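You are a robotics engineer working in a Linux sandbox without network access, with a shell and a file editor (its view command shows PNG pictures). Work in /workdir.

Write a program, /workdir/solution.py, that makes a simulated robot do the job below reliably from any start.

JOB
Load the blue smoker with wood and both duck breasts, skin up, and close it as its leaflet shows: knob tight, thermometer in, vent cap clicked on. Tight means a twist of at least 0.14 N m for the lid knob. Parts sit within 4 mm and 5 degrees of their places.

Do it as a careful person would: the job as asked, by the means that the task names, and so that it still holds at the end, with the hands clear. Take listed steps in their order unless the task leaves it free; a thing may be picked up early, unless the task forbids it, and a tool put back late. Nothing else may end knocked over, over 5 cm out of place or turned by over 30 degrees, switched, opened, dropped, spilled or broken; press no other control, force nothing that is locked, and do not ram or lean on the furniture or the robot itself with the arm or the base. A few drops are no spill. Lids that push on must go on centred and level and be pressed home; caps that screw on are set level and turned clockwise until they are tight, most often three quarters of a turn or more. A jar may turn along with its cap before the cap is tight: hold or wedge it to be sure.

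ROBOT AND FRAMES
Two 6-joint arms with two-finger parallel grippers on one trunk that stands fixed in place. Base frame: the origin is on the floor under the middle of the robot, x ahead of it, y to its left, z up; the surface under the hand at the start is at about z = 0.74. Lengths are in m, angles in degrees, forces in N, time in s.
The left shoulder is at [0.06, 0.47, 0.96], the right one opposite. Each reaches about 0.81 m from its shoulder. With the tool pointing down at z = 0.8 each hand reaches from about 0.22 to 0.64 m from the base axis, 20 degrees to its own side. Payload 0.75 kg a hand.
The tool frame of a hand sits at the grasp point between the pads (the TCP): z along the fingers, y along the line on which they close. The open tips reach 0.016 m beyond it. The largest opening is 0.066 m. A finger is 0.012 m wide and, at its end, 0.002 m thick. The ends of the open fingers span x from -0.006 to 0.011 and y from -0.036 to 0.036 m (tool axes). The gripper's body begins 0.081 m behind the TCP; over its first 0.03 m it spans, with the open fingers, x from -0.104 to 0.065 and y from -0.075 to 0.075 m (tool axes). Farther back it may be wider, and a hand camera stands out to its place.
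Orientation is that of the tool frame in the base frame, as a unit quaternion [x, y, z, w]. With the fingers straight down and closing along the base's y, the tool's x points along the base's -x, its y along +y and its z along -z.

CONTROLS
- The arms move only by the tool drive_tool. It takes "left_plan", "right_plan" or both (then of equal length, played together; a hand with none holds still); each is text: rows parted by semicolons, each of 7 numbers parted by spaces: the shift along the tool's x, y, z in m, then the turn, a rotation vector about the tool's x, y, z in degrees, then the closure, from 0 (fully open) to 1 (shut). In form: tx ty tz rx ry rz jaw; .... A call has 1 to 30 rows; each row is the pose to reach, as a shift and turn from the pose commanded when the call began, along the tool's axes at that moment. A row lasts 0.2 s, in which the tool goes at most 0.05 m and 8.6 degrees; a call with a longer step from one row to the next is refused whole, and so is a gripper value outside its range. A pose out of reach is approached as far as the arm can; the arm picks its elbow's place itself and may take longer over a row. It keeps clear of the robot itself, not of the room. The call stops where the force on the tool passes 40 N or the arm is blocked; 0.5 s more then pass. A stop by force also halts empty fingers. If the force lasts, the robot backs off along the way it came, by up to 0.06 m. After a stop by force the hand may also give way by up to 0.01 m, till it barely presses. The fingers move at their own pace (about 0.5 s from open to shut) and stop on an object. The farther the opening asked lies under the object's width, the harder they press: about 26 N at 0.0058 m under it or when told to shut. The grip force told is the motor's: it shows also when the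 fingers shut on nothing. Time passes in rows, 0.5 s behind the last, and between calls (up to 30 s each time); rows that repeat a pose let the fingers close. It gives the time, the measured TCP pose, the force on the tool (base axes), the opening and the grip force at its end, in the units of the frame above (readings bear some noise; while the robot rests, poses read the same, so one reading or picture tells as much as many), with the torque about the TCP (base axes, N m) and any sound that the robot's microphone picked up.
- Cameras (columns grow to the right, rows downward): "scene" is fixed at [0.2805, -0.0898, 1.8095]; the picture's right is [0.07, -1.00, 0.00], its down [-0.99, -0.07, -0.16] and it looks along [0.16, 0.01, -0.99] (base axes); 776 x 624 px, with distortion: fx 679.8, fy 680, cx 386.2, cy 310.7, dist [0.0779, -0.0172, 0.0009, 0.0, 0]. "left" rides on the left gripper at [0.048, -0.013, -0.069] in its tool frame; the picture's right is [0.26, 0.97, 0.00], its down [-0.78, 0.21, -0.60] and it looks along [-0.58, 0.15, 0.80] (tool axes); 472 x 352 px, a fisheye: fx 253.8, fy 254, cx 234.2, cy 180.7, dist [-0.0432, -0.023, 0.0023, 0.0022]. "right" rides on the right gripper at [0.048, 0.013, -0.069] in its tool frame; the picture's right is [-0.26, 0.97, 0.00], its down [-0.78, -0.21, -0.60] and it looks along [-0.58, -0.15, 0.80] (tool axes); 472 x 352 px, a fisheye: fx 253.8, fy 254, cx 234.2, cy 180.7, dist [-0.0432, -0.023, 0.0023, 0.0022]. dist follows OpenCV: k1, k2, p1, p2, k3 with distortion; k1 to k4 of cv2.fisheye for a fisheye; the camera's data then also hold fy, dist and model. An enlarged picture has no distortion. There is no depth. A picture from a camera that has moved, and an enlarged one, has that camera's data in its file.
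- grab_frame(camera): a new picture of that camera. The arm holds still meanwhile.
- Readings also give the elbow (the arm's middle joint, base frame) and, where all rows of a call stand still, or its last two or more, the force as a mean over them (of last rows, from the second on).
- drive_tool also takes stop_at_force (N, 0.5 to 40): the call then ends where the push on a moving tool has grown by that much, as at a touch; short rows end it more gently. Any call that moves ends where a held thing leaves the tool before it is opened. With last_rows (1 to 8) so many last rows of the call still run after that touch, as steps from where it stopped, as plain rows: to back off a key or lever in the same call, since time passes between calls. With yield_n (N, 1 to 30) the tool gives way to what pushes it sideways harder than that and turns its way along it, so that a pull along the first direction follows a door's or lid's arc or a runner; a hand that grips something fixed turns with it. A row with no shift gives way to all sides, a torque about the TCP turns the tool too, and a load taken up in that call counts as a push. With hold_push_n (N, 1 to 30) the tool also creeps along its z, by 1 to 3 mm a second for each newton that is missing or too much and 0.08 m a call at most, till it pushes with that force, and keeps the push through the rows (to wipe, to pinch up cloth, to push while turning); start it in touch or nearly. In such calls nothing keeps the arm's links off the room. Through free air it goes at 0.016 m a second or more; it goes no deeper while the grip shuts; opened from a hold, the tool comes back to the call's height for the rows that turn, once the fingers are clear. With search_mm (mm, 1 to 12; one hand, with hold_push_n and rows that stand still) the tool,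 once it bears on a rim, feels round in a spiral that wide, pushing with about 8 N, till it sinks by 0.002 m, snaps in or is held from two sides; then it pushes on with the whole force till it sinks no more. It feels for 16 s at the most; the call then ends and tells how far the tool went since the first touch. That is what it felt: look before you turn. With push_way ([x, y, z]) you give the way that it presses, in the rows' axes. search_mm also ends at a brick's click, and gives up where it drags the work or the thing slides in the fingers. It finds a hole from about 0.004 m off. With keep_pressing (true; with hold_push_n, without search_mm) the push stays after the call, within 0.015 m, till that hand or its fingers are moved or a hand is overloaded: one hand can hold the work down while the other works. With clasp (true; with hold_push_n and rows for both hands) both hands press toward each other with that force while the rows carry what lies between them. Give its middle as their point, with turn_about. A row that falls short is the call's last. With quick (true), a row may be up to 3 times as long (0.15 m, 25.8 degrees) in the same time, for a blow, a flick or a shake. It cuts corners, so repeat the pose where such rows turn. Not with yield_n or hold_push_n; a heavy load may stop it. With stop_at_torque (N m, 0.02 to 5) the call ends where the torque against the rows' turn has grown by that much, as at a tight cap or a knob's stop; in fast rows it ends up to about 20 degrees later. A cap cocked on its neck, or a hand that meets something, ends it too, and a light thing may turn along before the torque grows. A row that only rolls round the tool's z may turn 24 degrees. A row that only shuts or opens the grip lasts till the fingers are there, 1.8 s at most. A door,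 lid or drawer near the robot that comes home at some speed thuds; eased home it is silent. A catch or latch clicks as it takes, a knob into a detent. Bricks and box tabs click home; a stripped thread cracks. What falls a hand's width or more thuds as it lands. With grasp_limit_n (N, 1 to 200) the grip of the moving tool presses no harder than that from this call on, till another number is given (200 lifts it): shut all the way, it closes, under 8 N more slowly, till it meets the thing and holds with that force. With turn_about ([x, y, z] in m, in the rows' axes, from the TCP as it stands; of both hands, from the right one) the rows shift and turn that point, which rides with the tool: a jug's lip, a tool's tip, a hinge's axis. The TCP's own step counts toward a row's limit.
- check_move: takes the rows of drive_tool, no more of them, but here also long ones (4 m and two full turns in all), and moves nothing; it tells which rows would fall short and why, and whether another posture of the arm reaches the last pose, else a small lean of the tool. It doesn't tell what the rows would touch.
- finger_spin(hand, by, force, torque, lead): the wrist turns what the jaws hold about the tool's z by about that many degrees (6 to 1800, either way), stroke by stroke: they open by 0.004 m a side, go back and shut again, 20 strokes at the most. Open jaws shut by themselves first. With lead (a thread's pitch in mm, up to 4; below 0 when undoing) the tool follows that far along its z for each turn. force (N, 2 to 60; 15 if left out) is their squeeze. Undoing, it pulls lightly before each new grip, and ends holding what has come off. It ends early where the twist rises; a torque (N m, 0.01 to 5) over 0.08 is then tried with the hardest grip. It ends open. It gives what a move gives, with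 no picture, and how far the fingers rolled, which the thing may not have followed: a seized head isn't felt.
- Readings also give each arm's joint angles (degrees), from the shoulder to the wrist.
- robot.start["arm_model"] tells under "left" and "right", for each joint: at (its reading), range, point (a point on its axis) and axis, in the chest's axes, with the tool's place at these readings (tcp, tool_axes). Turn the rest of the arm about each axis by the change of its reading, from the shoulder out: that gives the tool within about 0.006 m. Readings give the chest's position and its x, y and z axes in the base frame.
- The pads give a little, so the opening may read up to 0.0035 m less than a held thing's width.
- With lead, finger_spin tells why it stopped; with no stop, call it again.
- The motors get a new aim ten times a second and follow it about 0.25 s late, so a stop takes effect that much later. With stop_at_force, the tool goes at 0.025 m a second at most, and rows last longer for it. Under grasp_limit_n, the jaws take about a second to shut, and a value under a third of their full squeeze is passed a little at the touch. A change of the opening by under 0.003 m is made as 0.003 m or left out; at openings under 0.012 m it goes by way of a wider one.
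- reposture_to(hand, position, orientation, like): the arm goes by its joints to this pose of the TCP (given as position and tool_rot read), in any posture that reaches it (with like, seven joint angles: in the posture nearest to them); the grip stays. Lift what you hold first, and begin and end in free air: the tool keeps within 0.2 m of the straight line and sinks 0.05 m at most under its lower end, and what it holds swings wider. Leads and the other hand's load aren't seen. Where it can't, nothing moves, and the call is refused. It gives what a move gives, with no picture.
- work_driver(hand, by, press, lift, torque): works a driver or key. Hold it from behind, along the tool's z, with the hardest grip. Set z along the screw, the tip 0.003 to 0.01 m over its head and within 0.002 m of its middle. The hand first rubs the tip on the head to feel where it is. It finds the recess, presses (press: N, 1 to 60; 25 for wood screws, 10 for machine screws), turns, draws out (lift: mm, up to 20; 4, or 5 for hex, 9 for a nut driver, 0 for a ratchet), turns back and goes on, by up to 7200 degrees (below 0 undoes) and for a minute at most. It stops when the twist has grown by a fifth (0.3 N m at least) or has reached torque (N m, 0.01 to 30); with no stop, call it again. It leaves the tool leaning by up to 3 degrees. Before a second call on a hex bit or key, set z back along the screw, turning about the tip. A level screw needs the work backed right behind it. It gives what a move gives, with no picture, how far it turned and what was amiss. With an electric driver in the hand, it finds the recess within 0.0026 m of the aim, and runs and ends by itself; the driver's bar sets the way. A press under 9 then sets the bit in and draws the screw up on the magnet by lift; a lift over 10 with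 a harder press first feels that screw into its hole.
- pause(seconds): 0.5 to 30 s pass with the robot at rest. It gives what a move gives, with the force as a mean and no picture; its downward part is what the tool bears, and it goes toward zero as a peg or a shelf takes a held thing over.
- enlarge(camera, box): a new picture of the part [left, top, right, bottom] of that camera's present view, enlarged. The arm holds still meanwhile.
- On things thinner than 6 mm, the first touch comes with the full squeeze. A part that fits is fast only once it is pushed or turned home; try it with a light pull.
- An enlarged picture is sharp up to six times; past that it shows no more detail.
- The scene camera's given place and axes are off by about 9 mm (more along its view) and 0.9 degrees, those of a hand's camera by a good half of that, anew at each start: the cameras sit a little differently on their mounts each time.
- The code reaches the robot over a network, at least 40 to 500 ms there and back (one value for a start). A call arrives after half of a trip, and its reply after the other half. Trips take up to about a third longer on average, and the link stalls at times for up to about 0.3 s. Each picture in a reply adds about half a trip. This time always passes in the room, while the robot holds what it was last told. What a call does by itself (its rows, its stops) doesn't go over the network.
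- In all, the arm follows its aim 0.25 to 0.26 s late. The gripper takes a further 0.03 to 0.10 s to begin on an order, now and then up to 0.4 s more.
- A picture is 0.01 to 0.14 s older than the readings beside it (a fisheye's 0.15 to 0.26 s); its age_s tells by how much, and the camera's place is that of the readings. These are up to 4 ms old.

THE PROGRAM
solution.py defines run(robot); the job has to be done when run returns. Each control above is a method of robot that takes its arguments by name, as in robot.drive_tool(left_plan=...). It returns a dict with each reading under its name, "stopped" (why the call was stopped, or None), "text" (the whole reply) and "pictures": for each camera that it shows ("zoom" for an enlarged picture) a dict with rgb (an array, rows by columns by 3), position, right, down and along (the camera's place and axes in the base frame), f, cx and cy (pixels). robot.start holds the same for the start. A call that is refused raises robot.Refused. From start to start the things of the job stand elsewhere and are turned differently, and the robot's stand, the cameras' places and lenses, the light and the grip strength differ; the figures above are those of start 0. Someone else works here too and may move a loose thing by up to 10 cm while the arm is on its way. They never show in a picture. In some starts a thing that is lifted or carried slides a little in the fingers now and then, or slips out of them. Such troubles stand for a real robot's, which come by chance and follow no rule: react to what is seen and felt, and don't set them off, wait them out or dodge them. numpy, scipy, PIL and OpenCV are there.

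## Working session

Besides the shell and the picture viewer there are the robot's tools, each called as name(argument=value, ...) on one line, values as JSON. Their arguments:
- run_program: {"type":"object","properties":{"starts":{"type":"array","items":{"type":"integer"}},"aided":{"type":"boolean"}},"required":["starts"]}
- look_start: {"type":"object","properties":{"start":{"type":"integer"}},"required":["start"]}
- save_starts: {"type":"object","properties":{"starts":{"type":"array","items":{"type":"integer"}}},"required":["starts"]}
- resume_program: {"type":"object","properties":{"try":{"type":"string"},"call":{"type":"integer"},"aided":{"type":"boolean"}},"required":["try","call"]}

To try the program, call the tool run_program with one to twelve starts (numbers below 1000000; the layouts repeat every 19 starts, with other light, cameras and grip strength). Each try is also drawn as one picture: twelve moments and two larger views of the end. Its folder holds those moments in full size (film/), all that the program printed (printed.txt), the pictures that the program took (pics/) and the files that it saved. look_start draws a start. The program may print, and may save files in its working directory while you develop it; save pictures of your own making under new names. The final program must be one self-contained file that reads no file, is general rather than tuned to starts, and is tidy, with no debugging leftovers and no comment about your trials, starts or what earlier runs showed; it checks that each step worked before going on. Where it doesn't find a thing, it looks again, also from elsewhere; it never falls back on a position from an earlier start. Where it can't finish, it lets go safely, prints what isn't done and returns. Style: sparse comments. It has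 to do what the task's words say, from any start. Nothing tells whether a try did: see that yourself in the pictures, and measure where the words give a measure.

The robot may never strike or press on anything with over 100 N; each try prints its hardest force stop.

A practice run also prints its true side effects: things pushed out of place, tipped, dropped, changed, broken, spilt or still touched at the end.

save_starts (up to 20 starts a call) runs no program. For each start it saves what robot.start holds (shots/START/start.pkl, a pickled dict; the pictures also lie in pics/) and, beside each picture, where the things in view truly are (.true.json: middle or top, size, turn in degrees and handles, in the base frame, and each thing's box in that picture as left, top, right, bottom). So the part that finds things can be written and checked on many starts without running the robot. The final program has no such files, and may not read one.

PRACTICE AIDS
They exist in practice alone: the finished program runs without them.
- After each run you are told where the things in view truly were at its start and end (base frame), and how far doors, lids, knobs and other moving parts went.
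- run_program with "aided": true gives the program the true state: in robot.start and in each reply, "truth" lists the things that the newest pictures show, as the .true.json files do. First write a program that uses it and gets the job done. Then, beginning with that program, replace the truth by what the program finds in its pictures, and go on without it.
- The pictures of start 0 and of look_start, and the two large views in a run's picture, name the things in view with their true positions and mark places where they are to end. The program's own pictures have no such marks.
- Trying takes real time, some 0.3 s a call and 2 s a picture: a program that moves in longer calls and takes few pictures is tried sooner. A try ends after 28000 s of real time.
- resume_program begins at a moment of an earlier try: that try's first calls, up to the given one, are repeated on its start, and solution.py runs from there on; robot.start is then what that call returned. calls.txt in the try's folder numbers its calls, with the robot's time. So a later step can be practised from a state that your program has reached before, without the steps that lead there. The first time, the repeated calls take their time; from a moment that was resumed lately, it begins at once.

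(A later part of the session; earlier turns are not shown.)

```bash
cd /workdir/src; cat g_survey.py
```

```text
# ---------------------------------------------------------------- finding the things

# Mean and spread of a colour, as tones less those of the table, and what any other colour counts.
COLOURS = {"wood": ((0, 0, 0), (0.4, 0.12, 0.045), 0.05), "blue": ((-0.17, 0.65, 0.05), (0.4, 0.25, 0.12), 0.02),
           "steel": ((0.2, 0.25, 0.01), (0.3, 0.1, 0.06), 0.05), "black": ((-0.25, 0.25, 0), (0.25, 0.12, 0.06), 0.05),
           "rubber": ((-0.95, 0.28, 0), (0.3, 0.15, 0.08), 0.05), "red": ((0, -0.35, -0.35), (0.3, 0.22, 0.15), 0.05),
           "skin": ((0.22, 0.08, 0.045), (0.25, 0.11, 0.075), 0.15), "cherry": ((0.17, 0, 0.01), (0.11, 0.1, 0.05), 0.35),
           "pale": ((0.18, 0.05, 0.04), (0.4, 0.3, 0.055), 0.05), "flesh": ((-0.1, -0.15, -0.28), (0.3, 0.18, 0.12), 0.05)}


def patch(x, y, z, a, b):
    return np.array([[x + i * a, y + k * b, z] for i in (-1, 0, 1) for k in (-1, 0, 1)])


AROUND = "wood", np.array([34 * rz(a)[:, 0] for a in range(0, 360, 30)])
PATCHES = {
    "pan": [("blue", patch(0, 0, 60, 52, 87))],
    "lid": [("blue", patch(0, 0, 40, 55, 45)), ("rubber", patch(0, GROMMET, 46, 2, 2))],
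    "guard": [("steel", patch(0, 0, 27, 42, 78))], "grid": [("wood", patch(0, 0, 2, 45, 78))],
    "block": [("pale", patch(0, 0, 13, 6, 5)), ("cherry", patch(0, 0, 17, 8, 7)), AROUND],
    "duck": [("skin", patch(0, 0, 24, 30, 8))],
    "knob": [("black", patch(0, 0, 22, 7, 7)), AROUND], "cap": [("red", patch(0, 0, 10, 4, 4))],
    "thermometer": [("steel", patch(0, 0, 48, 7, 7))], "stand": [("wood", patch(6, 0, 40, 1, 16))],
    "board": [("steel", np.vstack([patch(0, 0, 8, 6, 24), patch(0, 0, 8, 134, 27)]))],
}
FLESH_UP = [("flesh", patch(0, 0, 2, 30, 8))]
ROUND = "knob", "cap", "thermometer"
SYMMETRY = {"lid": 360, "stand": 360} | dict.fromkeys(ROUND, 1)
TIPPED = {"block": [ry(90), rx(90)], "cap": [ry(90), ry(180)], "knob": [ry(61), ry(90), ry(180)],
          "thermometer": [ry(68), ry(90), ry(180)], "duck": [ry(180)]}
ON_STAND = {"thermometer": flat(-18, 0, 0, 6), "cap": flat(22, 0, 0, 40)}
SURE, LIKELY = 0.33, 0.2  # merits of a place found for a thing
ORIGIN, CELLS, PITCH = np.array([50, -720]), (400, 680), 2


class TopView:
    """A picture redrawn from above on a level plane."""

    def __init__(self, shot, z):
        self.eye, self.z = shot.T[:3, 3], z
        x, y = np.indices(CELLS) * PITCH + ORIGIN[:, None, None]
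        pixels = shot.project(np.dstack([x, y, np.full(CELLS, z)]))
        self.free = sample(shot.free, pixels, cv2.INTER_NEAREST) > 0
        self.tones = sample(shot.tones, pixels)
        table = self.free & (abs(x - 375) < 145) & (abs(y + 100) < 330) & (self.tones[..., 1] < -0.12)
        self.tones -= np.median(self.tones[table], 0) if table.any() else 0

    def likeness(self, colour):
        mean, spread, least = COLOURS[colour]
        tones = self.tones - mean
        if colour == "cherry":
            tones[..., 0] -= cv2.resize(median_filter(self.tones[::4, ::4, 0], 9), CELLS[::-1])
        return (least + (1 - least) * np.exp(-0.5 * ((tones / spread) ** 2).sum(2)) * self.free).astype("f4")

    def edge_maps(self):
        """The strength of edges for eight directions of their normal."""
        gx, gy = np.gradient(self.tones, axis=(0, 1))
        sizes = [norm(gx * np.cos(a) + gy * np.sin(a), axis=2) for a in np.arange(8) * np.pi / 8]
        sizes = [np.maximum(0, sizes[k] - 0.7 * sizes[(k + 4) % 8]) for k in range(8)]
        return [np.where(self.free, cv2.GaussianBlur(cv2.dilate(size / (size + 0.03), np.ones((2, 2))), (0, 0), 0.8),
                         0.2).astype("f4") for size in sizes]

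    def cells(self, points):
        points = self.eye + (points - self.eye) * (self.z - self.eye[2]) / (points[:, 2:] - self.eye[2])
        return (points[:, :2] - ORIGIN) / PITCH


def search(shot, sort, z, patches, rest=np.eye(3), area=None):
    """The scores and poses at which a picture looks most like a thing resting at height z, within an area."""
    kind, found = KINDS[sort], []
    patches = FLESH_UP if sort == "duck" and rest[2, 2] < 0 else patches
    view = TopView(shot, z + 0.6 * kind.size[2])
    edges, colours = view.edge_maps(), [view.likeness(colour) for colour, _ in patches]
    half = int(np.clip((view.eye[2] - z) / 16, 20, 60))
    period = 360 if abs(rest[2, 2]) < 0.9 and sort in ROUND else SYMMETRY.get(sort, 180)
    yaws = np.arange(0, period, np.clip(800 // kind.size[:2].max(), 4, 10))
    tile = np.dstack(np.indices((2 * half, 2 * half))) * PITCH

    def mean_at(maps, cells, weights):
        total = np.zeros((2 * half, 2 * half), "f4")
        for image, (i, k), weight in zip(maps, np.rint(cells).astype(int) - half, weights):
            if 0 <= i <= CELLS[0] - 2 * half and 0 <= k <= CELLS[1] - 2 * half:
                total += weight * image[i:i + 2 * half, k:k + 2 * half]
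        return total / (np.sum(weights) + 1e-9)

    for x, y in itertools.product(np.arange(190, 700, 2 * half * PITCH), np.arange(-560, 500, 2 * half * PITCH)):
        places = tile + [x, y]
        for yaw in yaws:
            T = kind.lying(rz(yaw) @ rest, *places[half, half], z)
            score = (places[..., 0] < 720) * (area(places, yaw) if area else 1.0)
            for image, (_, points) in zip(colours, patches):
                score = score * mean_at([image] * len(points), view.cells(apply(T, points)), [1] * len(points))
            if score.max() < 0.15:
                continue
            rows = visible_edges(kind, T, view.eye, [])
            points = apply(T, rows[:, :3])
            cells = view.cells(points)
            tangent = view.cells(points + rows[:, 3:6] @ T[:3, :3].T) - cells
            bins = (np.rint(np.arctan2(tangent[:, 1], tangent[:, 0]) * 8 / np.pi).astype(int) + 4) % 8
            score = np.sqrt(score) * mean_at([edges[k] for k in bins], cells, rows[:, 12])
            for _ in range(4):
                i, k = np.unravel_index(score.argmax(), score.shape)
                found.append((score[i, k], places[i, k], yaw))
                score[max(0, i - 8):i + 9, max(0, k - 8):k + 9] = 0
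    best = []
    for score, place, yaw in sorted(found, key=lambda item: -item[0])[:600]:
        if score > 0.15 and all(norm(place - other) > 0.6 * kind.size[:2].min() for _, other, _ in best):
            best.append((score, place, yaw))
    return [(score, kind.lying(rz(yaw) @ rest, *place, z)) for score, place, yaw in best[:4]]


def leaning(kind, T, layout):
    """The pose in which a flat thing let down at T comes to rest on the bodies under it."""
    steps = [np.arange(1.5 - size / 2, size / 2, 3) for size in kind.size[:2]]
    points = apply(T, [(x, y, 0) for x, y in itertools.product(*steps)])
    cloud = np.c_[points[:, :2] - T[:2, 3], heights(points, layout)]
    planes = Solid(np.r_[cloud, np.zeros((1, 3))]).planes
    plane = max(planes[planes[:, 2] > 0.01], key=lambda plane: plane[3] / plane[2])
    tilt = unit(np.cross(EZ, plane[:3])) * np.degrees(np.arccos(plane[2]))
    return pose([*T[:2, 3], -plane[3] / plane[2]], turn(tilt) @ T[:3, :3])


class Survey(World):
    """Keeps track of what stands where on the table."""

    def __init__(self, robot):
        super().__init__(robot)
        self.left_end, self.room, self.tones = -np.inf, None, None
        for name, T in ON_STAND.items():
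            self.things[name].attach(self.things["stand"], T, [1, 1, 0.3, 0.5, 0.5, 2])

    def rise(self, arm, z=905):
        for _ in range(4):
            with suppress(Stopped):
                if arm.place()[2, 3] < z - 8:
                    arm.go(arm.over(arm.place(), z), 20)

    def park_arms(self):
        for arm in self.arms:
            if not arm.parked:
                self.rise(arm)
                arm.jump(pose([20, arm.side * 200, 1030], rz(-arm.side * 90) @ DOWN))
                arm.parked = True

    def suppose(self, thing, T, camera, blocks, firm):
        """Puts a thing where a camera seems to show it, as unsure as that camera's pose."""
        relative = inv(camera()) @ T

        def seen():
            eye, there = camera()[:3, 3], camera() @ relative
            position = eye + (there[:3, 3] - eye) * (T[2, 3] - eye[2]) / (there[2, 3] - eye[2])
            return pose(position, rz(yaw_of(there @ inv(T))) @ T[:3, :3])

        shift, spin = 3 + thing.kind.size.max() / 40, 2 + 250 / thing.kind.size.max()
        rise, tilt = (4, 7) if not firm else (0.7, 2) if is_tipped(T) else (0.3, 0.1)
        thing.parent, thing.found = None, True
        self.belief.derive(thing.name, seen, blocks, [shift, shift, rise, tilt, tilt, spin])

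    def trail(self, thing, z, reach):
        """Where a lost thing can be: where it was, or within reach where the table has changed since it was seen."""
        tones, then = thing.sighting
        still = norm(cv2.GaussianBlur(self.tones - tones, (0, 0), 1.5), axis=2) < 0.06
        still = cv2.erode(still.astype("u1"), np.ones((int(thing.kind.size[:2].min() * 0.64) | 1,) * 2))

        def area(places, _):
            pixels = self.overview.project(np.dstack([places, np.full(places.shape[:2], z + thing.kind.size[2] / 2)]))
            way = norm(places - thing.last[:2, 3], axis=2)
            changed = sample(still, pixels, cv2.INTER_NEAREST) == 0
            return (way < 15) | (norm(places - then[:2, 3], axis=2) < 15) | ((way < reach) & changed)

        return area

    def searches(self, thing):
        """Where and how to search for a thing, in order: the height, colours, ways of resting and area."""
        sort, last, board = thing.sort, thing.last, self.things["board"]
        riders = [other for other in self.things.values() if other.parent is thing and other.found]
        plain, upright = PATCHES[sort][:sort not in ("pan", "grid")], [np.eye(3)]
        full = PATCHES[sort] + [(colour, apply(self.belief[other.name], points))
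                                for other in riders for colour, points in PATCHES[other.sort]]

        def on_board(places, yaw):
            local = (places - board.place()[:2, 3]) @ board.place()[:2, :2]
            return (abs(local) < [100, 12]).all(2) & (abs(wrap(yaw - yaw_of(board.place()), 180)) < 12)

        if sort == "duck" and board.known() and last is None:
            yield TABLE + board.kind.size[2], full, upright, on_board
        if last is not None:
            z = thing.kind.lowest(last)
            yield z, plain, upright + TIPPED.get(sort, []), self.trail(thing, z, 140)
        z = TABLE + (thing.slot[3] if thing.slot else 0)
        area = None if last is None else self.trail(thing, z, np.inf)
        yield z, plain if riders and sort != "stand" else full, upright, area
        if last is not None and sort in TIPPED:
            yield z, plain, TIPPED[sort], area

    def candidates(self, thing, shot, z, patches, rests, area):
        """The likely poses of a thing with their scores, the likeliest first."""
        free, usual = shot.free.copy(), -90 if thing.last is None else yaw_of(thing.last)
        for other in self.known():
            if other.sort == thing.sort or not (area or (other.sort, thing.sort) == ("board", "duck")):
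                for solid in other.kind.solids:
                    shot.hide(other.place(), solid, 0)
        places = [place for rest in rests for place in search(shot, thing.sort, z, patches, rest, area)]
        places.sort(key=lambda place: -place[0])
        shot.free = free
        trace("FIND", thing.name, area and area.__name__, [(round(float(s), 2), T[:2, 3], round(tilt_of(T))) for s, T in places[:6]])  # DEV
        return [(score, T if is_tipped(T) or (thing.sort in SYMMETRY and not thing.slot)
                 else flat(*T[:2, 3], wrap(yaw_of(T) - usual, 180) + usual, T[2, 3])) for score, T in places[:9]]

    def restings(self, thing, T, eye):
        """The poses that a thing appearing at T may have, each with its bearer, if seated, and whether it lies flat."""
        kind, layout = thing.kind, self.layout(thing)
        sight = apply(T, kind.middle) - eye

        def at(z):
            return pose(T[:3, 3] + sight * (z - kind.lowest(T)) / sight[2], T[:3, :3])

        if thing.slot:
            return [(T, None, True)]
        seats = [(self.things[name], flat(0, y, 0, z)) for sort, name, y, z in SLOTS if sort == thing.sort]
        seats += [(self.things["stand"], seat) for sort, seat in ON_STAND.items() if sort == thing.sort]
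        seats = [(bearer, bearer.place() @ seat) for bearer, seat in seats if bearer.known() and not is_tipped(T)]
        seated = [(at(U[2, 3]), bearer, True) for bearer, U in seats if norm((at(U[2, 3]) - U)[:2, 3]) < 10]
        cocked = [(U @ pose([11 * s, 0, 21.6], ry(-23 * s)), None, False) for _, U in seats for s in (-1, 1)
                  if thing.sort == "guard" and norm((T - U)[:2, 3]) < 30]  # with one skirt on a ledge
        z = kind.lowest(T)
        for _ in range(2):
            z = heights(apply(at(z), [kind.middle]), layout)[0]
        firm = np.ptp(heights(apply(at(z), kind.middle + 0.8 * (kind.wire - kind.middle)), layout)) < 2
        if thing.last is None:
            return [(at(z) if firm else T, None, True)]
        poses = [at(z)] * (thing.sort != "thermometer" or is_tipped(T))  # it cannot stand on its stem
        if not firm and not is_tipped(T) and thing.sort not in ROUND:
            poses += [U for U in (at(TABLE), leaning(kind, at(z / 2 + TABLE / 2 + 5), layout)) if not is_tipped(U)]
        return seated + cocked + [(U, None, firm) for U in poses]

    def clashes(self, thing, bearer):
        """Whether a thing would stand inside another one."""
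        core = apply(thing.place(), thing.kind.middle + 0.6 * (thing.kind.wire - thing.kind.middle))
        return any(other.kind.gap_to(apply(inv(other.place()), core), 1) < -5 for other in self.known()
                   if not (other.slot or other.rides(thing) or other is bearer))

    def find_in(self, thing, shot, camera, blocks, bar):
        """Searches a picture for a thing and checks the likely places, on enlarged pictures if it is the scene's.

        Returns the merit of the best place, which is taken if that passes the bar.
        """
        before, parent, best = self.belief.save(), thing.parent, None
        most, sure = 0, False
        for how in list(self.searches(thing)):
            shot.T = camera()
            for score, T in [] if sure else self.candidates(thing, shot, *how):
                if sure and norm((T - best[1])[:2, 3]) > 45:
                    continue
                close = shot if shot.fisheye else self.zoom(apply(T, thing.kind.wire), 30)
                for U, bearer, firm in self.restings(thing, T, camera()[:3, 3]) if close else []:
                    self.suppose(thing, U, camera, blocks, firm)
                    share = self.locate(close, camera, blocks, thing, 0.4, doubts=(0,))
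                    share *= min(1, 2 * self.in_view(close, thing)) * (not self.clashes(thing, bearer))
                    stayed = thing.last is not None and norm(between(thing.last, thing.place())[:3]) < 6
                    unmarked = tilt_of(U) > 150 and thing.sort in ROUND
                    share += 0.1 * unmarked + 0.08 * stayed + 0.06 * bool(bearer) - 0.04 * (not firm)
                    trace("   as", round(tilt_of(U)), U[:3, 3], bearer and bearer.name, firm, round(share, 2), "->", thing.place()[:3, 3], round(tilt_of(thing.place())))  # DEV
                    share -= thing.kind.least
                    if share > -0.1 and share + score / 2 > most:
                        most, best = share + score / 2, (self.belief.save(), U, bearer)
                        sure = share > 0.12 and most > SURE
                    self.belief.restore(before)
                    thing.parent, thing.found = parent, False
                keep(close)  # DEV
        if most > bar:
            saved, U, bearer = best
            self.belief.restore(saved)
            thing.parent, thing.found, thing.sought, thing.misses = None, True, False, 0
            thing.sighting = self.tones, thing.place()
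            if bearer:
                thing.rest(bearer, (inv(bearer.place()) @ U)[2, 3], 1.5, 1.5)
            audit(self, thing, None)  # DEV
        trace("MERIT", thing.name, round(most, 2), bar)  # DEV
        return most

    def look_for(self, thing, view=None, bar=SURE):
        """Searches for a thing from a view, which is an arm and its pose, or else with the scene camera."""
        if view is None:
            return self.find_in(thing, self.overview, self.scene_camera, ["scene"], bar)
        arm, T = view
        arm.jump(T)
        arm.open()
        self.look(arm)
        merit = self.find_in(thing, self.shot, arm.camera, arm.blocks + [arm.mount], bar)
        self.park_arms()
        return merit

    def scan(self, thing):
        """Searches from many views, the nearest first; if none leaves no doubt, it takes the best."""
        last = (400, 0) if thing.last is None else thing.last[:2, 3]
        views = [(self.arms[y <= 0], pose([x, y, 980], ry(8) @ DOWN))
                 for x in (200, 320, 470) for y in (-400, -200, 0, 200, 380)]
        views = sorted([(arm, T) for arm, T in views if arm.joints_for(T) is not None],
                       key=lambda view: norm(view[1][:2, 3] + [60, 0] - last)) + [None]
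        merits = []
        while not thing.found and len(merits) < len(views):
            merits.append(self.look_for(thing, views[len(merits)]))
        if not thing.found and max(merits) > LIKELY:
            self.look_for(thing, views[np.argmax(merits)], LIKELY)
        return thing.found

    def survey(self):
        """Checks the things on the table against a new scene picture and finds those that have gone."""
        self.park_arms()
        shot = self.overview = self.grab("scene")
        shot.T = self.scene_camera()
        self.hide_arms(shot)
        self.tones = np.where(shot.free[..., None], shot.tones, np.nan)
        trace("SURVEY #%d" % mark(shot)); self.focus = None  # DEV
        for thing in self.things.values():
            if not thing.found and thing.last is not None:
                self.look_for(thing)
        standing = [thing for thing in self.things.values() if not thing.parent and thing.sort != "duck"]
        riding = [thing for thing in self.things.values() if not (thing in standing or thing.slot or thing.sort == "pan")]
        for things in (standing, riding):
            for thing in things:
                if thing.found and self.in_view(shot, thing) > 0.5:
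                    if (self.fit_thing(shot, self.scene_camera, ["scene"], thing, 2) > 0.55
                            or self.look_from_above(thing)[thing]):
                        thing.sighting = self.tones, thing.place()
                    else:
                        thing.lose()
            for thing in [thing for thing in things if not thing.found and self.look_for(thing) <= SURE]:
                if not thing.sought and not self.scan(thing):
                    thing.sought = thing.last is not None and thing.sort not in ("pan", "lid")  # it may be covered
                    if not thing.sought:
                        raise Trouble(f"the {thing.sort} is nowhere to be seen")
        shot.T = self.scene_camera()
        keep(shot)  # DEV
        self.map_table(shot)

    def map_table(self, shot):
        """Notes how far each point of the table in view is from things that are no part of the job."""
        view = TopView(shot, TABLE)
        for thing in self.known():
            shot.hide(thing.place(), Solid(thing.kind.wire), 12)
            self.left_end = max(self.left_end, apply(thing.place(), thing.kind.wire)[:, 1].max())
        x, y = np.indices(CELLS) * PITCH + ORIGIN[:, None, None]
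        unknown = (cv2.erode(TopView(shot, TABLE).free.astype("u1"), np.ones((5, 5))) > 0) & (x > 240) & (x < 640)
        sharp = norm(np.dstack(np.gradient(view.tones, axis=(0, 1))), axis=2) > 0.04
        odd = (view.likeness("wood") < 0.15) & ((view.tones[..., 0] > 0.05) | (view.tones[..., 2] < -0.1))
        odd = (odd | sharp) & unknown & (y < self.left_end - 35)
        _, clusters = cv2.connectedComponents(cv2.dilate(odd.astype("u1"), np.ones((13, 13))))
        bare = np.ones(CELLS, "u1")
        for k in np.nonzero(np.bincount(clusters[odd]) > 150)[0]:
            cv2.fillConvexPoly(bare, cv2.convexHull(np.argwhere(odd & (clusters == k))[:, ::-1].astype("i4")), 0)
        self.room = np.where(view.free, cv2.distanceTransform(bare, cv2.DIST_L2, 3) * PITCH, 20)

    def room_at(self, points):
        i, k = np.clip((points[:, :2] - ORIGIN) // PITCH, 0, np.subtract(CELLS, 1)).astype(int).T
        return self.room[i, k].min()

    def is_bare(self, points):
        return self.room_at(points) > 40 and points[:, 1].max() < self.left_end - 35
```

```bash
cd /workdir/src; cat i_hands.py
```

```text
# ---------------------------------------------------------------- handling

WEIGHTS = {"pan": 12, "lid": 4.6, "guard": 1.8, "duck": 1.6, "stand": 1.3, "grid": 0.7}  # N
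GRIPS = {"duck": 5, "cap": 3}  # N; anything else takes the full grip
DEPTHS = {"guard": 17, "grid": 15.5, "lid": 7, "knob": 8, "cap": 10.5, "thermometer": 34}  # from first touch to seat
RESTS = {"block": 7, "guard": 5, "duck": 7, "knob": 4.2, "cap": 5.2, "thermometer": 17}  # higher is not in the seat
LEVEL = {"grid": 2.5, "lid": 1.6}
UNGUIDED, PEGS = ("block", "guard", "duck"), ("knob", "thermometer")


class Hands(Survey):
    """Taking, carrying, sliding and setting down."""

    def confirm(self, arm, thing):
        self.belief.blur(thing.name, [0.4, 0.4, 0, 0, 0, 0.4])
        if not self.look(arm, thing)[thing]:
            thing.misses += 1
            raise Trouble(f"the {thing.sort} is not where it was")

    def approach(self, arm, thing, hold):
        """Brings the open hand over a thing; returns what gives the tool pose at a height above the hold."""
        def aim(height=0.0):
            return raised(thing.place() @ hold.T, height)

        trace("GRASP", thing.name, arm.name, hold.note, thing.place()[:3, 3])  # DEV
        planned, arm.hold = thing.place(), hold
        arm.jump(arm.over(aim(), max(915, aim(90)[2, 3])))
        arm.open()
        self.look(arm)
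        arm.jaw = 1 - hold.opening / OPEN
        for height in (55, 22):
            arm.go(aim(height))
            self.confirm(arm, thing)
            if norm(between(planned, thing.place())[:3 if thing.sort in ROUND else 6]) > 20:
                raise Trouble(f"the {thing.sort} stands otherwise than planned")
        return aim

    def enclose(self, arm, thing, hold):
        aim = self.approach(arm, thing, hold)
        arm.go(aim(7), 8)
        arm.settle(aim(7), 1.0)
        if arm.creep(aim())[2] < -4.5:
            for other in HOLDS.get(thing.sort, []):
                other.cost += abs(other.T[:3, 1] @ hold.T[:3, 1])
            raise Trouble(f"the fingers meet something beside the {thing.sort}")
        arm.settle(aim())
        self.look(arm, thing); audit(self, thing, None); trace("  grasp miss", between(aim(), arm.place()))  # DEV

    def grip(self, arm, thing):
        most = arm.hold.width + (7 if thing.sort == "pan" else 3)
        arm.shut(GRIPS.get(thing.sort, 200))
        if arm.width > most and thing.sort in GRIPS:  # a light grip stalls if the fingertips rub on something
            arm.creep(raised(arm.place(), 2.5))
            arm.shut(GRIPS[thing.sort])
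        if not arm.hold.least < arm.width < most:
            raise Trouble(f"the fingers closed to {arm.width:.0f} mm on the {thing.sort}")

    def grasp(self, arm, thing, hold):
        self.enclose(arm, thing, hold)
        self.grip(arm, thing)
        thing.origin = thing.parent, self.belief[thing.name]
        relative = inv(arm.place()) @ thing.place()
        relative[1, 3] -= apply(relative, hold.point)[1]
        thing.attach(arm, relative, [1.2, 1, 1.2, 1.5, 2, 1.5])
        arm.held = thing

    def mislay(self, thing):
        """Notes that a thing has to be sought somewhere below where it was."""
        T = thing.place()
        floor = heights(apply(T, [thing.kind.middle]), self.layout(thing))[0]
        thing.attach(None, raised(T, floor - thing.kind.lowest(T)), [5] * 6)
        thing.lose()

    def let_go(self, arm, parent, z, shift=2.0, spin=2.0):
        thing, arm.held = arm.held, None
        if parent or tilt_of(thing.place()) < 10:
            thing.rest(parent, z, shift, spin)
        else:
            self.mislay(thing)
        arm.relax()
        arm.open(arm.hold.release)
        arm.go(raised(arm.place(), 50), 12)
        if thing.found:
            self.look(arm, thing)
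            audit(self, thing, thing.parent)  # DEV

    def check_load(self, arm, *things):
        """Looks at how the held thing sits, and at some other things."""
        thing = arm.held
        if arm.width < arm.hold.least:
            raise Trouble(f"the {thing.sort} slipped out")
        self.belief.blur(thing.name, [0.25, 0.1, 0.25, 0.3, 0.5, 0.2])
        shares = self.look(arm, *things)
        if things and thing.kind.size.max() > 100:
            audit(self, thing, things[0])  # DEV
            self.belief.blur(thing.name, [1.5, 1.5, 0.3, 0, 0, 0.8])
            for other, share in self.look_from_above(thing, *things).items():
                shares[other] += share
        for other in things:
            if not shares[other] and self.in_view(self.shot, other) > 0.3:
                other.misses += 1
                raise Trouble(f"the {other.sort} is not where it was")
        if things and not shares[thing] and not thing.unseen:  # after one fresh grip it is set in by feel
            thing.unseen = True
            raise Trouble(f"the {thing.sort} is not seen in the hand")
        return shares[thing]

    def carry(self, arm, goal, margin):
        """Takes the held thing to a tool pose, as low as what stands on the way allows."""
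        thing, start = arm.held, arm.place()
        layout, hand = self.layout(thing), hand_body(round(arm.width))

        def is_clear(tool):
            T = tool @ self.belief[thing.name]
            points = apply(T, thing.kind.wire)
            return (clearance(thing.kind, T, layout, margin) >= margin and clearance(hand, tool, layout, 14) >= 14
                    and (points[:, 2].min() > TABLE + 50 or self.room_at(points) > 15))

        for z in max(start[2, 3], goal[2, 3]) + np.arange(0, 150, 12):
            path = arm.path(at_height(start, z), at_height(goal, z))
            if path and all(is_clear(arm.place(q)) for q in path):
                if z > start[2, 3] + 2:
                    arm.go(at_height(start, z), 15)
                arm.go(at_height(goal, z), 20)
                if z > goal[2, 3] + 2:
                    arm.go(goal, 12)
                return
        raise Trouble(f"there is no way for the {thing.sort}")

    def hover(self, arm, aim, parent, height, via=()):
        """Lifts the held thing and brings it over its place, by way of some points as far as they are in reach."""
        thing = arm.held
        arm.load = -WEIGHTS.get(thing.sort, 0) * EZ
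        arm.go(raised(arm.place(), 22), 8)
        margin = 14 if self.check_load(arm) else 35
        for point in via:
            stop = nudge(aim(height), np.r_[point - (aim() @ self.belief[thing.name])[:2, 3], np.zeros(4)])
            if strain(arm, stop) < np.inf:
                self.carry(arm, stop, margin)
        self.carry(arm, aim(height), margin)
        if parent:
            self.belief.blur(parent.blocks[-1], [0.4, 0.4, 0, 0, 0, 0.2])
        for _ in range(3):
            self.check_load(arm, *[parent] * bool(parent))
            audit(self, thing, parent)  # DEV
            miss = between(arm.place(), aim(height))
            if norm(miss[:2]) < 2.5 and norm(miss[3:]) < 1.5:
                break
            arm.go(aim(height), 8)

    def line_up(self, arm, aim, parent, height):
        """Brings the held thing closely over its place."""
        foot = self.belief[arm.held.name][:3, 3]
        if norm((aim(height) - arm.place())[:3, 3]) > 5:
            arm.go(aim(height), 10)
        for _ in range(3):
            arm.settle(aim(height), point=foot)
            self.check_load(arm, parent)
            audit(self, arm.held, parent)  # DEV
            if norm(between(arm.place() @ pose(foot), aim(height) @ pose(foot))[[0, 1, 5]]) < 0.9:
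                break

    def lower(self, arm, aim, height, stir=0.0, end=-2.5):
        """Sets the held thing down from a height above its place, feeling for it; tells how high it came to rest."""
        foot = self.belief[arm.held.name][:3, 3]
        if stir:
            arm.creep(aim(height - 3), foot, learn=False)
            height -= 11
            miss = arm.creep(aim(height), foot, stir, learn=False)
            trace("  stirred to", round(height, 1), "miss", miss)  # DEV
            if miss[2] < -4:
                return height - miss[2]
        levels, step = np.linspace(height, end, int((height - end) / 6 + 2.6), retstep=True)
        rest = np.inf
        for height in levels[1:]:
            last, rest = rest, height - arm.creep(aim(height), foot, learn=False)[2]
            trace("  lowered to", round(height, 1), "rest", round(rest, 1), between(arm.place() @ pose(foot), aim(height) @ pose(foot)))  # DEV
            if rest > height + 4 and rest > last + 0.6 * step:
                break
        return rest

    def seat(self, arm, aim, parent):
        """Lowers the held thing into its seat, feeling for the way in."""
        sort = arm.held.sort
        depth, peg = DEPTHS.get(sort, 0), sort in PEGS
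        gap = depth + 4.5 + peg if depth else 7
        if sort == "guard":  # its skirts have to pass the ledges first
            self.line_up(arm, aim, parent, 48)
            self.lower(arm, aim, 48, end=gap + 2)
        for stir in (2, 3.5, 2.5, 4.5, 3):
            self.line_up(arm, aim, parent, gap)
            rest = self.lower(arm, aim, gap, stir * (sort not in PEGS + UNGUIDED))
            trace("REST", sort, rest)  # DEV
            if peg and rest > 3:
                arm.press(6, **{"search_mm": 4} if rest > depth - 5 - depth / 10 else {})
                rest = (arm.place() - aim())[2, 3]
                trace("REST after search", rest)  # DEV
            if sort in LEVEL and rest < 5.5:
                self.belief.blur(arm.held.name, [2] * 6)
                self.look(arm)
                trace("LEVEL", sort, round(rest, 1), turn_of(arm.held.place())[:2], round(tilt_of(arm.held.place()), 1)); audit(self, arm.held, parent)  # DEV
                if rest < 4.8 and tilt_of(arm.held.place()) < LEVEL[sort]:
                    return
            elif rest < RESTS.get(sort, 0):
                if sort in UNGUIDED:
                    self.line_up(arm, aim, parent, max(rest, 0) + 0.5)
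                return
            self.belief.blur(parent.blocks[-1], [1, 1, 0, 0, 0, 0.5])
        raise Trouble(f"the {sort} does not go into its seat")

    def put(self, arm, parent, goal, via=()):
        """Carries the held thing to a pose on the table or on another thing and lets it go there."""
        thing = arm.held

        def aim(above=0.0):
            return raised((parent.place() @ goal if parent else goal) @ inv(self.belief[thing.name]), above)

        miss = between(arm.place(), aim())
        if parent and thing.sort in UNGUIDED and norm(miss[:3]) < 9 and norm(miss[3:]) < 12:
            self.check_load(arm, parent)
            self.line_up(arm, aim, parent, 2)
        elif parent:
            self.hover(arm, aim, parent, max(parent.kind.size[2] + 15 - goal[2, 3], 20))
            self.seat(arm, aim, parent)
        else:
            self.hover(arm, aim, None, 22, via)
            self.lower(arm, aim, 22)
        self.let_go(arm, parent, goal[2, 3])

    def set_aside(self, thing, plan, via=()):
        _, arm, hold, goal = plan
        self.grasp(arm, thing, hold)
        self.put(arm, None, goal, via)

    def drag(self, thing, choices, goal):
        arm, hold, end = plan_drag(self.arms, thing, choices, goal, self.layout(thing))
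        self.grasp(arm, thing, hold)
        aim = end @ inv(self.belief[thing.name])
        arm.load = unit(arm.place()[:3, 3] - aim[:3, 3]) * WEIGHTS[thing.sort]
        with suppress(Trouble):
            way = between(arm.place(), aim)
            if norm(way[:2]) > 40:
                arm.go(nudge(aim, -way * 25 / norm(way[:2])), 10)
            arm.go(aim, 6)
        self.let_go(arm, None, TABLE, 5, 4)

    def shove(self, thing, choices, goal):
        """Slides a light thing with the fingers behind it."""
        choices = [hold for hold in choices if hold.point @ (inv(thing.place()) @ goal)[:3, 3] < 0]
        arm, hold, end = plan_drag(self.arms, thing, choices, goal, self.layout(thing))
        aim = self.approach(arm, thing, hold)
        arm.go(aim(), 6)
        arm.go(end @ hold.T, 4)
        thing.attach(None, end, [3, 3, 0.3, 0.2, 0.2, 5])
        arm.go(arm.over(arm.place(), TABLE + 120), 10)
        self.look(arm, thing)
```

```bash
cd /workdir/src; cat k_job.py z_run.py
```

```text
# ---------------------------------------------------------------- making room

TURNS = {"block": (0, 180), "guard": (0, 180), "grid": (0, 180), "knob": range(0, 360, 45), "cap": range(0, 360, 45)}
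RIGHTING, FLIPPING = 74, 115  # as far as a hand can tip over next to the table, or with a breast on end


def seats(slot, base, near=None):
    """The poses that fill a slot of a bearer at base, or only the one nearest to a pose."""
    sort, _, y, z = slot
    poses = [base @ flat(0, y, yaw, z) for yaw in TURNS.get(sort, (0,))]
    return poses if near is None else [min(poses, key=lambda T: norm(between(near, T)))]


def all_ways(kind, R, spot):
    return [kind.lying(rz(yaw) @ R, *spot[:3, 3]) for yaw in range(0, 360, 30)]


def righted(thing, T, spot):
    """The poses on a spot in which a thing tipped as at T is turned as far toward upright as a hand can."""
    if thing.sort == "duck":
        turns = [angle * T[:3, 1] for angle in (-FLIPPING, FLIPPING)]
    elif tilt_of(T) > 150:
        turns = [RIGHTING * T[:3, :3] @ rz(a)[:, 0] for a in range(0, 360, 45)]
    else:
        turns = [min(RIGHTING, tilt_of(T)) * unit(np.cross(T[:3, 2], EZ))]
    return [U for vector in turns for U in all_ways(thing.kind, turn(vector) @ T[:3, :3], spot)]


class Bench(Hands):
    """The pan is too heavy to lift and too far off to load, so it is slid nearer through a cleared lane."""

    bench = home = None

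    def choose_bench(self):
        pan = self.things["pan"].place()
        board, grid = (apply(thing.place(), thing.kind.wire)[:, 1] for thing in map(self.things.get, ("board", "grid")))
        start = pan[1, 3]
        y = min(np.clip(grid.max() + 86, 0, 25), board.min() - 84)
        if y - 45 < start < y + 7 and start > -130:
            y = start
        self.bench = flat(298, y, -90)

    def lane(self):
        (x, start), y = self.things["pan"].place()[:2, 3], self.bench[1, 3]
        return Body([box((x - 112, x + 112), (min(y - 80, start), max(y + 76, start + 1)), (TABLE, TABLE + 62)),
                     box((182, max(x, 415)), (y - 80, y + 76), (TABLE, TABLE + 62))]), np.eye(4)

    def delivery(self, thing, spot, layout):
        """What it will cost to bring a thing, or what it bears, from a spot into the smoker."""
        cost, smoker = 0, [(PLATFORM, np.eye(4)), (KINDS["pan"], self.bench)]
        for part in self.things.values():
            slots = [slot for slot in SLOTS if slot[0] == part.sort]
            if slots and part.rides(thing):
                base = raised(self.bench, 55 * (slots[0][1] == "lid"))
                plan = plan_move(self.arms, part.sort, spot @ inv(thing.place()) @ part.place(),
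                                 seats(slots[0], base)[:3], layout + smoker, smoker)
                cost += plan[0] if plan else np.inf
        return cost

    def spots(self, thing, layout, rather_not=()):
        """Free spots on the table near the robot with what they cost, the best first."""
        here, found = thing.place(), []
        yaws = {"guard": (0, -90, 90, 180), "stand": (-90,), "grid": (-90, 90)}.get(thing.sort, (yaw_of(here),))
        for x, y, yaw in itertools.product(range(215, 500 if is_tipped(here) else 440, 15), range(-500, 460, 15), yaws):
            spot = flat(x, y, yaw)
            outline = apply(spot, thing.kind.wire)
            cost = norm((spot - here)[:2, 3]) / 100 + abs(wrap(yaw - yaw_of(here))) / 90
            if outline[:, 0].min() > 200 and self.is_bare(outline):
                gap = min(body.gap_to(apply(inv(T), outline), 40) for body, T in layout)
                if gap > (8 if thing.sort == "guard" else 13):
                    cost += sum(3 * (body.gap_to(apply(inv(T), outline), 40) < 22) for body, T in rather_not)
                    found.append((cost + ((40 - gap) / 14) ** 2, spot))
        return sorted(found, key=lambda item: item[0])

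    def hurdle(self, thing, spot, layout):
        """How high a thing has to be lifted on the straight way to a spot."""
        here = thing.place()
        foot = thing.kind.middle + patch(0, 0, 0, *thing.kind.size[:2] / 2 + 8)
        ends = [apply(T, foot) for T in (here, spot)]
        way = np.linspace(*ends, int(norm(spot[:2, 3] - here[:2, 3]) / 12) + 2)[1:].reshape(-1, 3)
        return max(0, heights(way[way[:, 0] > 185], layout).max() - thing.kind.lowest(here))

    def plan_aside(self, thing, keep_free, movable=(), reserve=False):
        """The best plan to set a thing aside so that it can be fetched later, or None."""
        layout, best, limit = self.layout(thing, *movable), None, 40
        loose = [(other.kind, other.place()) for other in movable
                 if clearance(other.kind, other.place(), keep_free) > 12]
        spots = self.spots(thing, layout + keep_free, loose)
        if is_tipped(thing.place()):
            return self.plan_righting(thing, [spot for _, spot in spots[::5]], layout)
        for cost, spot in spots:
            if cost < limit:
                cost += self.hurdle(thing, spot, layout) / 4
            if cost < limit and clearance(thing.kind, spot, layout + keep_free) > 8:
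                start = None if reserve else thing.place()
                plan = plan_move(self.arms, thing.sort, start, [spot], layout, layout, limit - cost)
                total = cost + plan[0] + self.delivery(thing, spot, layout) if plan else np.inf
                if total < limit:
                    best, limit = plan, total - 1.5
        return best

    def plan_righting(self, thing, spots, layout):
        """A plan that turns a tipped thing toward upright, or else lays it so that this can be done next."""
        def plan(start, goals):
            return plan_move(self.arms, thing.sort, start, goals, layout, layout, 25)

        T = thing.place()
        direct = thing.sort == "thermometer" and tilt_of(T) < 150  # it can only stand in the lid
        grommet = all_ways(thing.kind, np.eye(3), self.bench @ flat(0, GROMMET, 0, 69))
        plans = [plan(T, righted(thing, T, spot)) for spot in spots[:30] if not direct]
        if any(plans):
            return min(filter(None, plans), key=lambda option: option[0])
        for spot in spots:
            poses = all_ways(thing.kind, T[:3, :3], spot)
            if plan(T, poses):
                best = plan(T, [U for U in poses if plan(U, grommet if direct else righted(thing, U, spot))])
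                if best:
                    return best
        return None

    def clear_lane(self):
        """Takes the next thing out of the pan's way; tells whether there was one."""
        pan, guard, grid = (self.things[name] for name in ("pan", "guard", "grid"))
        small = [thing for thing in self.known() if not thing.parent and not thing.slot
                 and thing.kind.size.max() < (120 if thing.place()[2, 3] < TABLE + 4 else 100)]
        keep_free = [self.lane()]
        in_lane = [thing for thing in small + [grid, guard] if not thing.parent
                   and clearance(thing.kind, thing.place(), keep_free) < (-3 if thing is grid else 10)]
        if guard in in_lane:
            plan = self.plan_aside(guard, keep_free, small, True)
            if plan:
                keep_free.append((guard.kind, plan[3]))
        for thing in small + in_lane:
            if thing in in_lane or clearance(thing.kind, thing.place(), keep_free) < 10:
                plan = self.plan_aside(thing, keep_free[:1] if thing is guard else keep_free)
                if thing is guard and thing.place()[0, 3] > 500 and (not plan or plan[0] > 9):
                    self.drag(thing, BAR_ENDS, nudge(thing.place(), np.r_[-130, np.zeros(5)]))
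                elif plan:
                    self.set_aside(thing, plan)
                else:
                    raise Trouble(f"there is no room for the {thing.sort}")
                return True
        for thing in small:
            if not is_tipped(thing.place()) and self.delivery(thing, thing.place(), self.layout(thing, pan)) == np.inf:
                plan = self.plan_aside(thing, keep_free)
                if plan:
                    self.set_aside(thing, plan)
                    return True
        return False

    def fetch_pan(self):
        """Does the next step of bringing the pan to where the hands can load it; tells whether there was one."""
        pan = self.things["pan"]
        (x, y), far = pan.place()[:2, 3], pan.place()[0, 3] > 450
        if far or self.bench is None:
            self.choose_bench()
        goal = self.bench
        if x < goal[0, 3] + 20 and abs(y - goal[1, 3]) < 25 and abs(wrap(yaw_of(pan.place()) + 90)) < 15:
            return False
        if not self.clear_lane():
            if abs(y - goal[1, 3]) > (7 if far else 20):
                board, slant = self.things["board"], 0.15 * abs(y - goal[1, 3])
                nearest = min(x, apply(board.place(), board.kind.wire)[:, 0].max() + 118) if far else goal[0, 3]
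                self.drag(pan, LONG_WALLS, flat(np.clip(nearest, x - slant, x + slant), goal[1, 3], -90))
            else:
                self.drag(pan, SHORT_WALLS[52 if self.things["grid"].slot else 42], goal)
        return True

    def stand_is_home(self, shift, spin):
        miss = between(self.things["stand"].place(), self.home)
        return norm(miss[:2]) < shift and abs(miss[5]) < spin

    def return_stand(self):
        """Carries the stand round the smoker toward where it stood, or shoves it the last bit that no grip allows."""
        stand, pan = self.things["stand"], self.things["pan"]
        here, layout, home = stand.place(), self.layout(stand), self.home
        yaw = yaw_of(home) + np.clip(wrap(yaw_of(pan.place()) - yaw_of(home), 180), -22, 22)
        shifts = itertools.product(range(-60, 120, 4), range(-160, 161, 20))
        for shift in sorted(shifts, key=lambda shift: np.hypot(shift[0], 3 * shift[1])):
            spot = flat(*home[:2, 3] + shift, yaw)
            way = between(here, spot)
            if clearance(stand.kind, spot, layout) < 2 or norm(way) < 10:
                continue
            if -75 < way[0] < -8 and abs(way[1]) < 11 and abs(way[5]) < 12:
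                return self.shove(stand, BEHIND, spot)
            if stand.kind.gap(spot, pan.kind, pan.place(), 50) > 47:
                plan = plan_move(self.arms, "stand", here, [spot], layout, layout, 8)
                if plan:
                    side = pan.place()[1, 3] + np.clip(here[1, 3] - pan.place()[1, 3], -140, 140)
                    return self.set_aside(stand, plan, [(T[0, 3], side) for T in (here, spot)])
        raise Trouble("no hand can bring the stand back")

    def move_aside(self, things):
        for thing in things:
            plan = self.plan_aside(thing, [])
            if plan:
                return self.set_aside(thing, plan)
        raise Trouble(f"no hand can bring the {things[0].sort}")

    def free_hand(self, arm):
        """Puts down what a hand still holds: where it was, on a free spot or else right below."""
        thing = arm.held
        if thing:
            with suppress(Trouble):
                self.grip(arm, thing)
                self.put(arm, *thing.origin)
        if arm.held:
            with suppress(Trouble):
                self.grip(arm, thing)
                layout = self.layout(thing)
                for _, spot in self.spots(thing, layout):
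                    T = spot @ arm.hold.T
                    if strain(arm, T) + crowding(T, arm.hold.release, thing.kind, spot, layout) < 6:
                        self.put(arm, None, spot)
                        break
        if arm.held:
            with suppress(Trouble):
                while arm.width > arm.hold.least and arm.creep(raised(arm.place(), -8), learn=False)[2] > -5:
                    pass
            self.mislay(thing)
            arm.held = None
        if arm.jaw == 1:
            arm.open(max(arm.width + 7, arm.hold.release))


# ---------------------------------------------------------------- the job

class Job(Bench):
    tight = snapped = False
    latest, twists, returns = None, 0, 0

    def open_slots(self):
        return [slot for slot in SLOTS if all(thing.slot != slot for thing in self.things.values())]

    def strays(self):
        """The things that lie in or on the smoker but not in their places."""
        pan = self.things["pan"]
        return [thing for thing in self.known() if not thing.slot and thing is not pan
                and (abs(apply(inv(pan.place()) @ thing.place(), thing.kind.middle)) < pan.kind.high + 200 * EZ).all()]

    def load(self, slot):
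        """Brings the part that is easiest to fetch into a slot, or first to where a hand can fetch it."""
        bearer = self.things[slot[1]]
        strays, plans = self.strays(), []
        parts = [thing for thing in strays or self.known() if thing.sort == slot[0] and not thing.slot]
        if strays:
            parts = sorted(parts, key=lambda thing: norm((thing.place() - seats(slot, bearer.place())[0])[:2, 3]))[:1]
        for thing in parts:
            goals = seats(slot, bearer.place(), thing.place() if thing.parent is bearer else None)
            if is_tipped(thing.place()):
                goals = [goals[0] @ pose(R=rz(a)) for a in range(0, 360, 30) if thing.sort == "thermometer"]
            layout, ribs = self.layout(thing), (RIBS, self.things["pan"].place())
            plan = plan_move(self.arms, thing.sort, thing.place(), goals, layout + [ribs], layout)
            if plan:
                plans.append((plan, thing))
        if not parts and not strays:
            for thing in self.things.values():
                thing.sought = False
            raise Trouble(f"the {slot[0]} is nowhere to be seen")
        if not plans:
            stand = self.things["stand"]
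            return self.move_aside([stand if thing.rides(stand) else thing for thing in parts or strays])
        (_, arm, hold, goal), thing = min(plans, key=lambda item: item[0][0])
        goal = inv(bearer.place()) @ goal
        self.grasp(arm, thing, hold)
        self.put(arm, bearer, goal)
        thing.slot, thing.tries, self.latest = slot, thing.tries + 1, thing.sort
        if thing.sort == "lid":  # it hides the pan, so it stands for the whole smoker from here on
            thing.rest(None, TABLE + slot[3], 1, 0.5)
            thing.kind = CLOSED
            bearer.attach(thing, flat(0, 0, 0, -slot[3]), [0.7, 0.7, 0.2, 0.1, 0.1, 0.4])

    def inspect(self):
        """Measures the parts last put in; one that is off its place has to be put in again."""
        root = self.things[self.things["pan"].blocks[-1]]
        parts = [thing for thing in self.known() if thing.sort == self.latest and thing.slot and thing is not root]
        shot = self.zoom(apply(root.place(), root.kind.wire), 25)
        self.belief.blur(root.name, [1.5, 1.5, 0, 0, 0, 0.7])
        self.locate(shot, self.scene_camera, ["scene"], root, 0.3)
        for thing in [thing for thing in parts if self.in_view(shot, thing) > 0.3]:
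            self.belief.blur(thing.name, [2, 2, 0, 0, 0, 1.5])
            seen = self.locate(shot, self.scene_camera, ["scene"], thing, min(0.4, thing.wanted()))
            T = self.belief[thing.name]
            shift, spin = np.hypot(T[0, 3], T[1, 3] - thing.slot[2]), abs(wrap(yaw_of(T), 180)) * (thing.sort not in ROUND)
            trace("INSPECT", thing.name, round(seen, 2), T[:3, 3], round(shift, 1), round(spin, 1)); audit(self, thing, thing.parent)  # DEV
            if not seen or shift > min(3.6, 2.3 + 0.3 * thing.tries) or spin > min(4.5, 2.9 + 0.4 * thing.tries):
                print(f"The {thing.sort} is {shift:.1f} mm and {spin:.1f} degrees off its place.")
                thing.slot = None
                if not seen:
                    thing.lose()
        keep(shot)  # DEV

    def tighten(self):
        """Runs the knob down in long strokes, then turns it on in small steps until the twist is enough."""
        knob = self.things["knob"]
        knob.attach(knob.parent, flat(0, 0, 0, 42), [0.3, 0.3, 1.5, 0.2, 0.2, 1])
        arm, hold = plan_touch(self.arms, knob, KNOB_RIM, self.layout(knob))
        self.enclose(arm, knob, hold)
        for _ in range(9):
            arm.roll(-150 - arm.q[5], 20)
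            self.grip(arm, knob)
            if not arm.roll(280, 10, stop_at_torque=0.1):
                trace("STROKE stop", arm.q[5], arm.twist())  # DEV
                for _ in range(15):
                    arm.roll(1.5, 2)
                    trace("  twist", round(arm.q[5], 1), round(arm.twist(), 2))  # DEV
                    if arm.twist() > 0.3:
                        self.tight = True
                        break
            arm.open(hold.opening)
            if self.tight:
                knob.rest(knob.parent, 40, 0.3, 1)
                return self.rise(arm, 930)
        raise Trouble("the knob does not get tight")

    def snap(self):
        """Presses the cap home with the shut fingers."""
        cap = self.things["cap"]
        arm, hold = plan_touch(self.arms, cap, CAP_TOP, self.layout(cap))
        aim = self.approach(arm, cap, hold)
        arm.shut(200)
        arm.go(aim(5), 8)
        arm.settle(aim(5))
        arm.creep(aim(), learn=False)
        arm.clicked = False
        for force in (10, 16, 23, 30):
            arm.press(force)
            self.snapped = arm.clicked
            if self.snapped:
                cap.rest(cap.parent, 40, 0.3, 1)
                return self.rise(arm, 930)
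        raise Trouble("the cap does not click on")

    def square_dial(self):
        """Turns the thermometer in its grommet until its dial reads the right way round."""
        dial = self.things["thermometer"]
        arm, hold = plan_touch(self.arms, dial, DIAL_RIM, self.layout(dial))
        self.enclose(arm, dial, hold)
        angle = yaw_of(self.belief[dial.name])
        arm.roll(np.clip(arm.q[5], -150 - min(angle, 0), 150 - max(angle, 0)) - arm.q[5], 20)
        self.grip(arm, dial)
        arm.roll(angle, 5, stop_at_torque=0.2)
        arm.open(hold.opening)
        self.belief.value[dial.name] = self.belief[dial.name] @ pose(R=rz(-angle))
        self.rise(arm, 930)

    def step(self):
        """Looks at the table and does what is next; tells whether there was anything to do."""
        for arm in self.arms:
            if not arm.calibrated:
                self.calibrate(arm)
        self.survey()
        if self.things["stand"].origin is None:
            self.home = self.things["stand"].place()
        if self.latest:
            self.inspect()
        slots = self.open_slots()
        save_state(self, slots[:1])  # DEV
        if not self.things["lid"].slot and self.fetch_pan():
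            return True
        if self.things["knob"].slot and not self.tight:
            self.tighten()
        elif self.things["cap"].slot and not self.snapped:
            self.snap()
        elif slots:
            self.load(slots[0])
        elif self.twists < 3 and abs(yaw_of(self.belief["thermometer"])) > 3.3:
            self.twists += 1
            self.square_dial()
        elif self.returns < 5 and not self.stand_is_home(45, 27):
            self.returns += 1
            self.return_stand()
        else:
            return False
        return True

    def left_to_do(self):
        return ([f"put in the {slot[0]}" for slot in self.open_slots()]
                + ["tighten the knob"] * (not self.tight) + ["click the cap on"] * (not self.snapped)
                + ["put the stand back"] * (self.home is not None and not self.stand_is_home(50, 30)))


def do_job(job):
    failures = 0
    for _ in range(80):
        try:
            if not job.step():
                break
            failures = 0
        except Exception as trouble:
            print(f"Setback: {trouble}.")
            trace("!!!", trouble, "" if isinstance(trouble, Trouble) else "BUG " + __import__("traceback").format_exc())  # DEV
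            failures += 1
            for arm in job.arms:
                if arm.hold and not arm.parked:
                    arm.hold.cost += 1.5
                with suppress(Exception):
                    job.free_hand(arm)
            if failures > 5:
                break
    with suppress(Exception):
        job.park_arms()
    print("Not done: " + ", ".join(job.left_to_do()) + "." if job.left_to_do() else "The smoker is loaded and closed.")


def run(robot):
    do_job(Job(robot))
```

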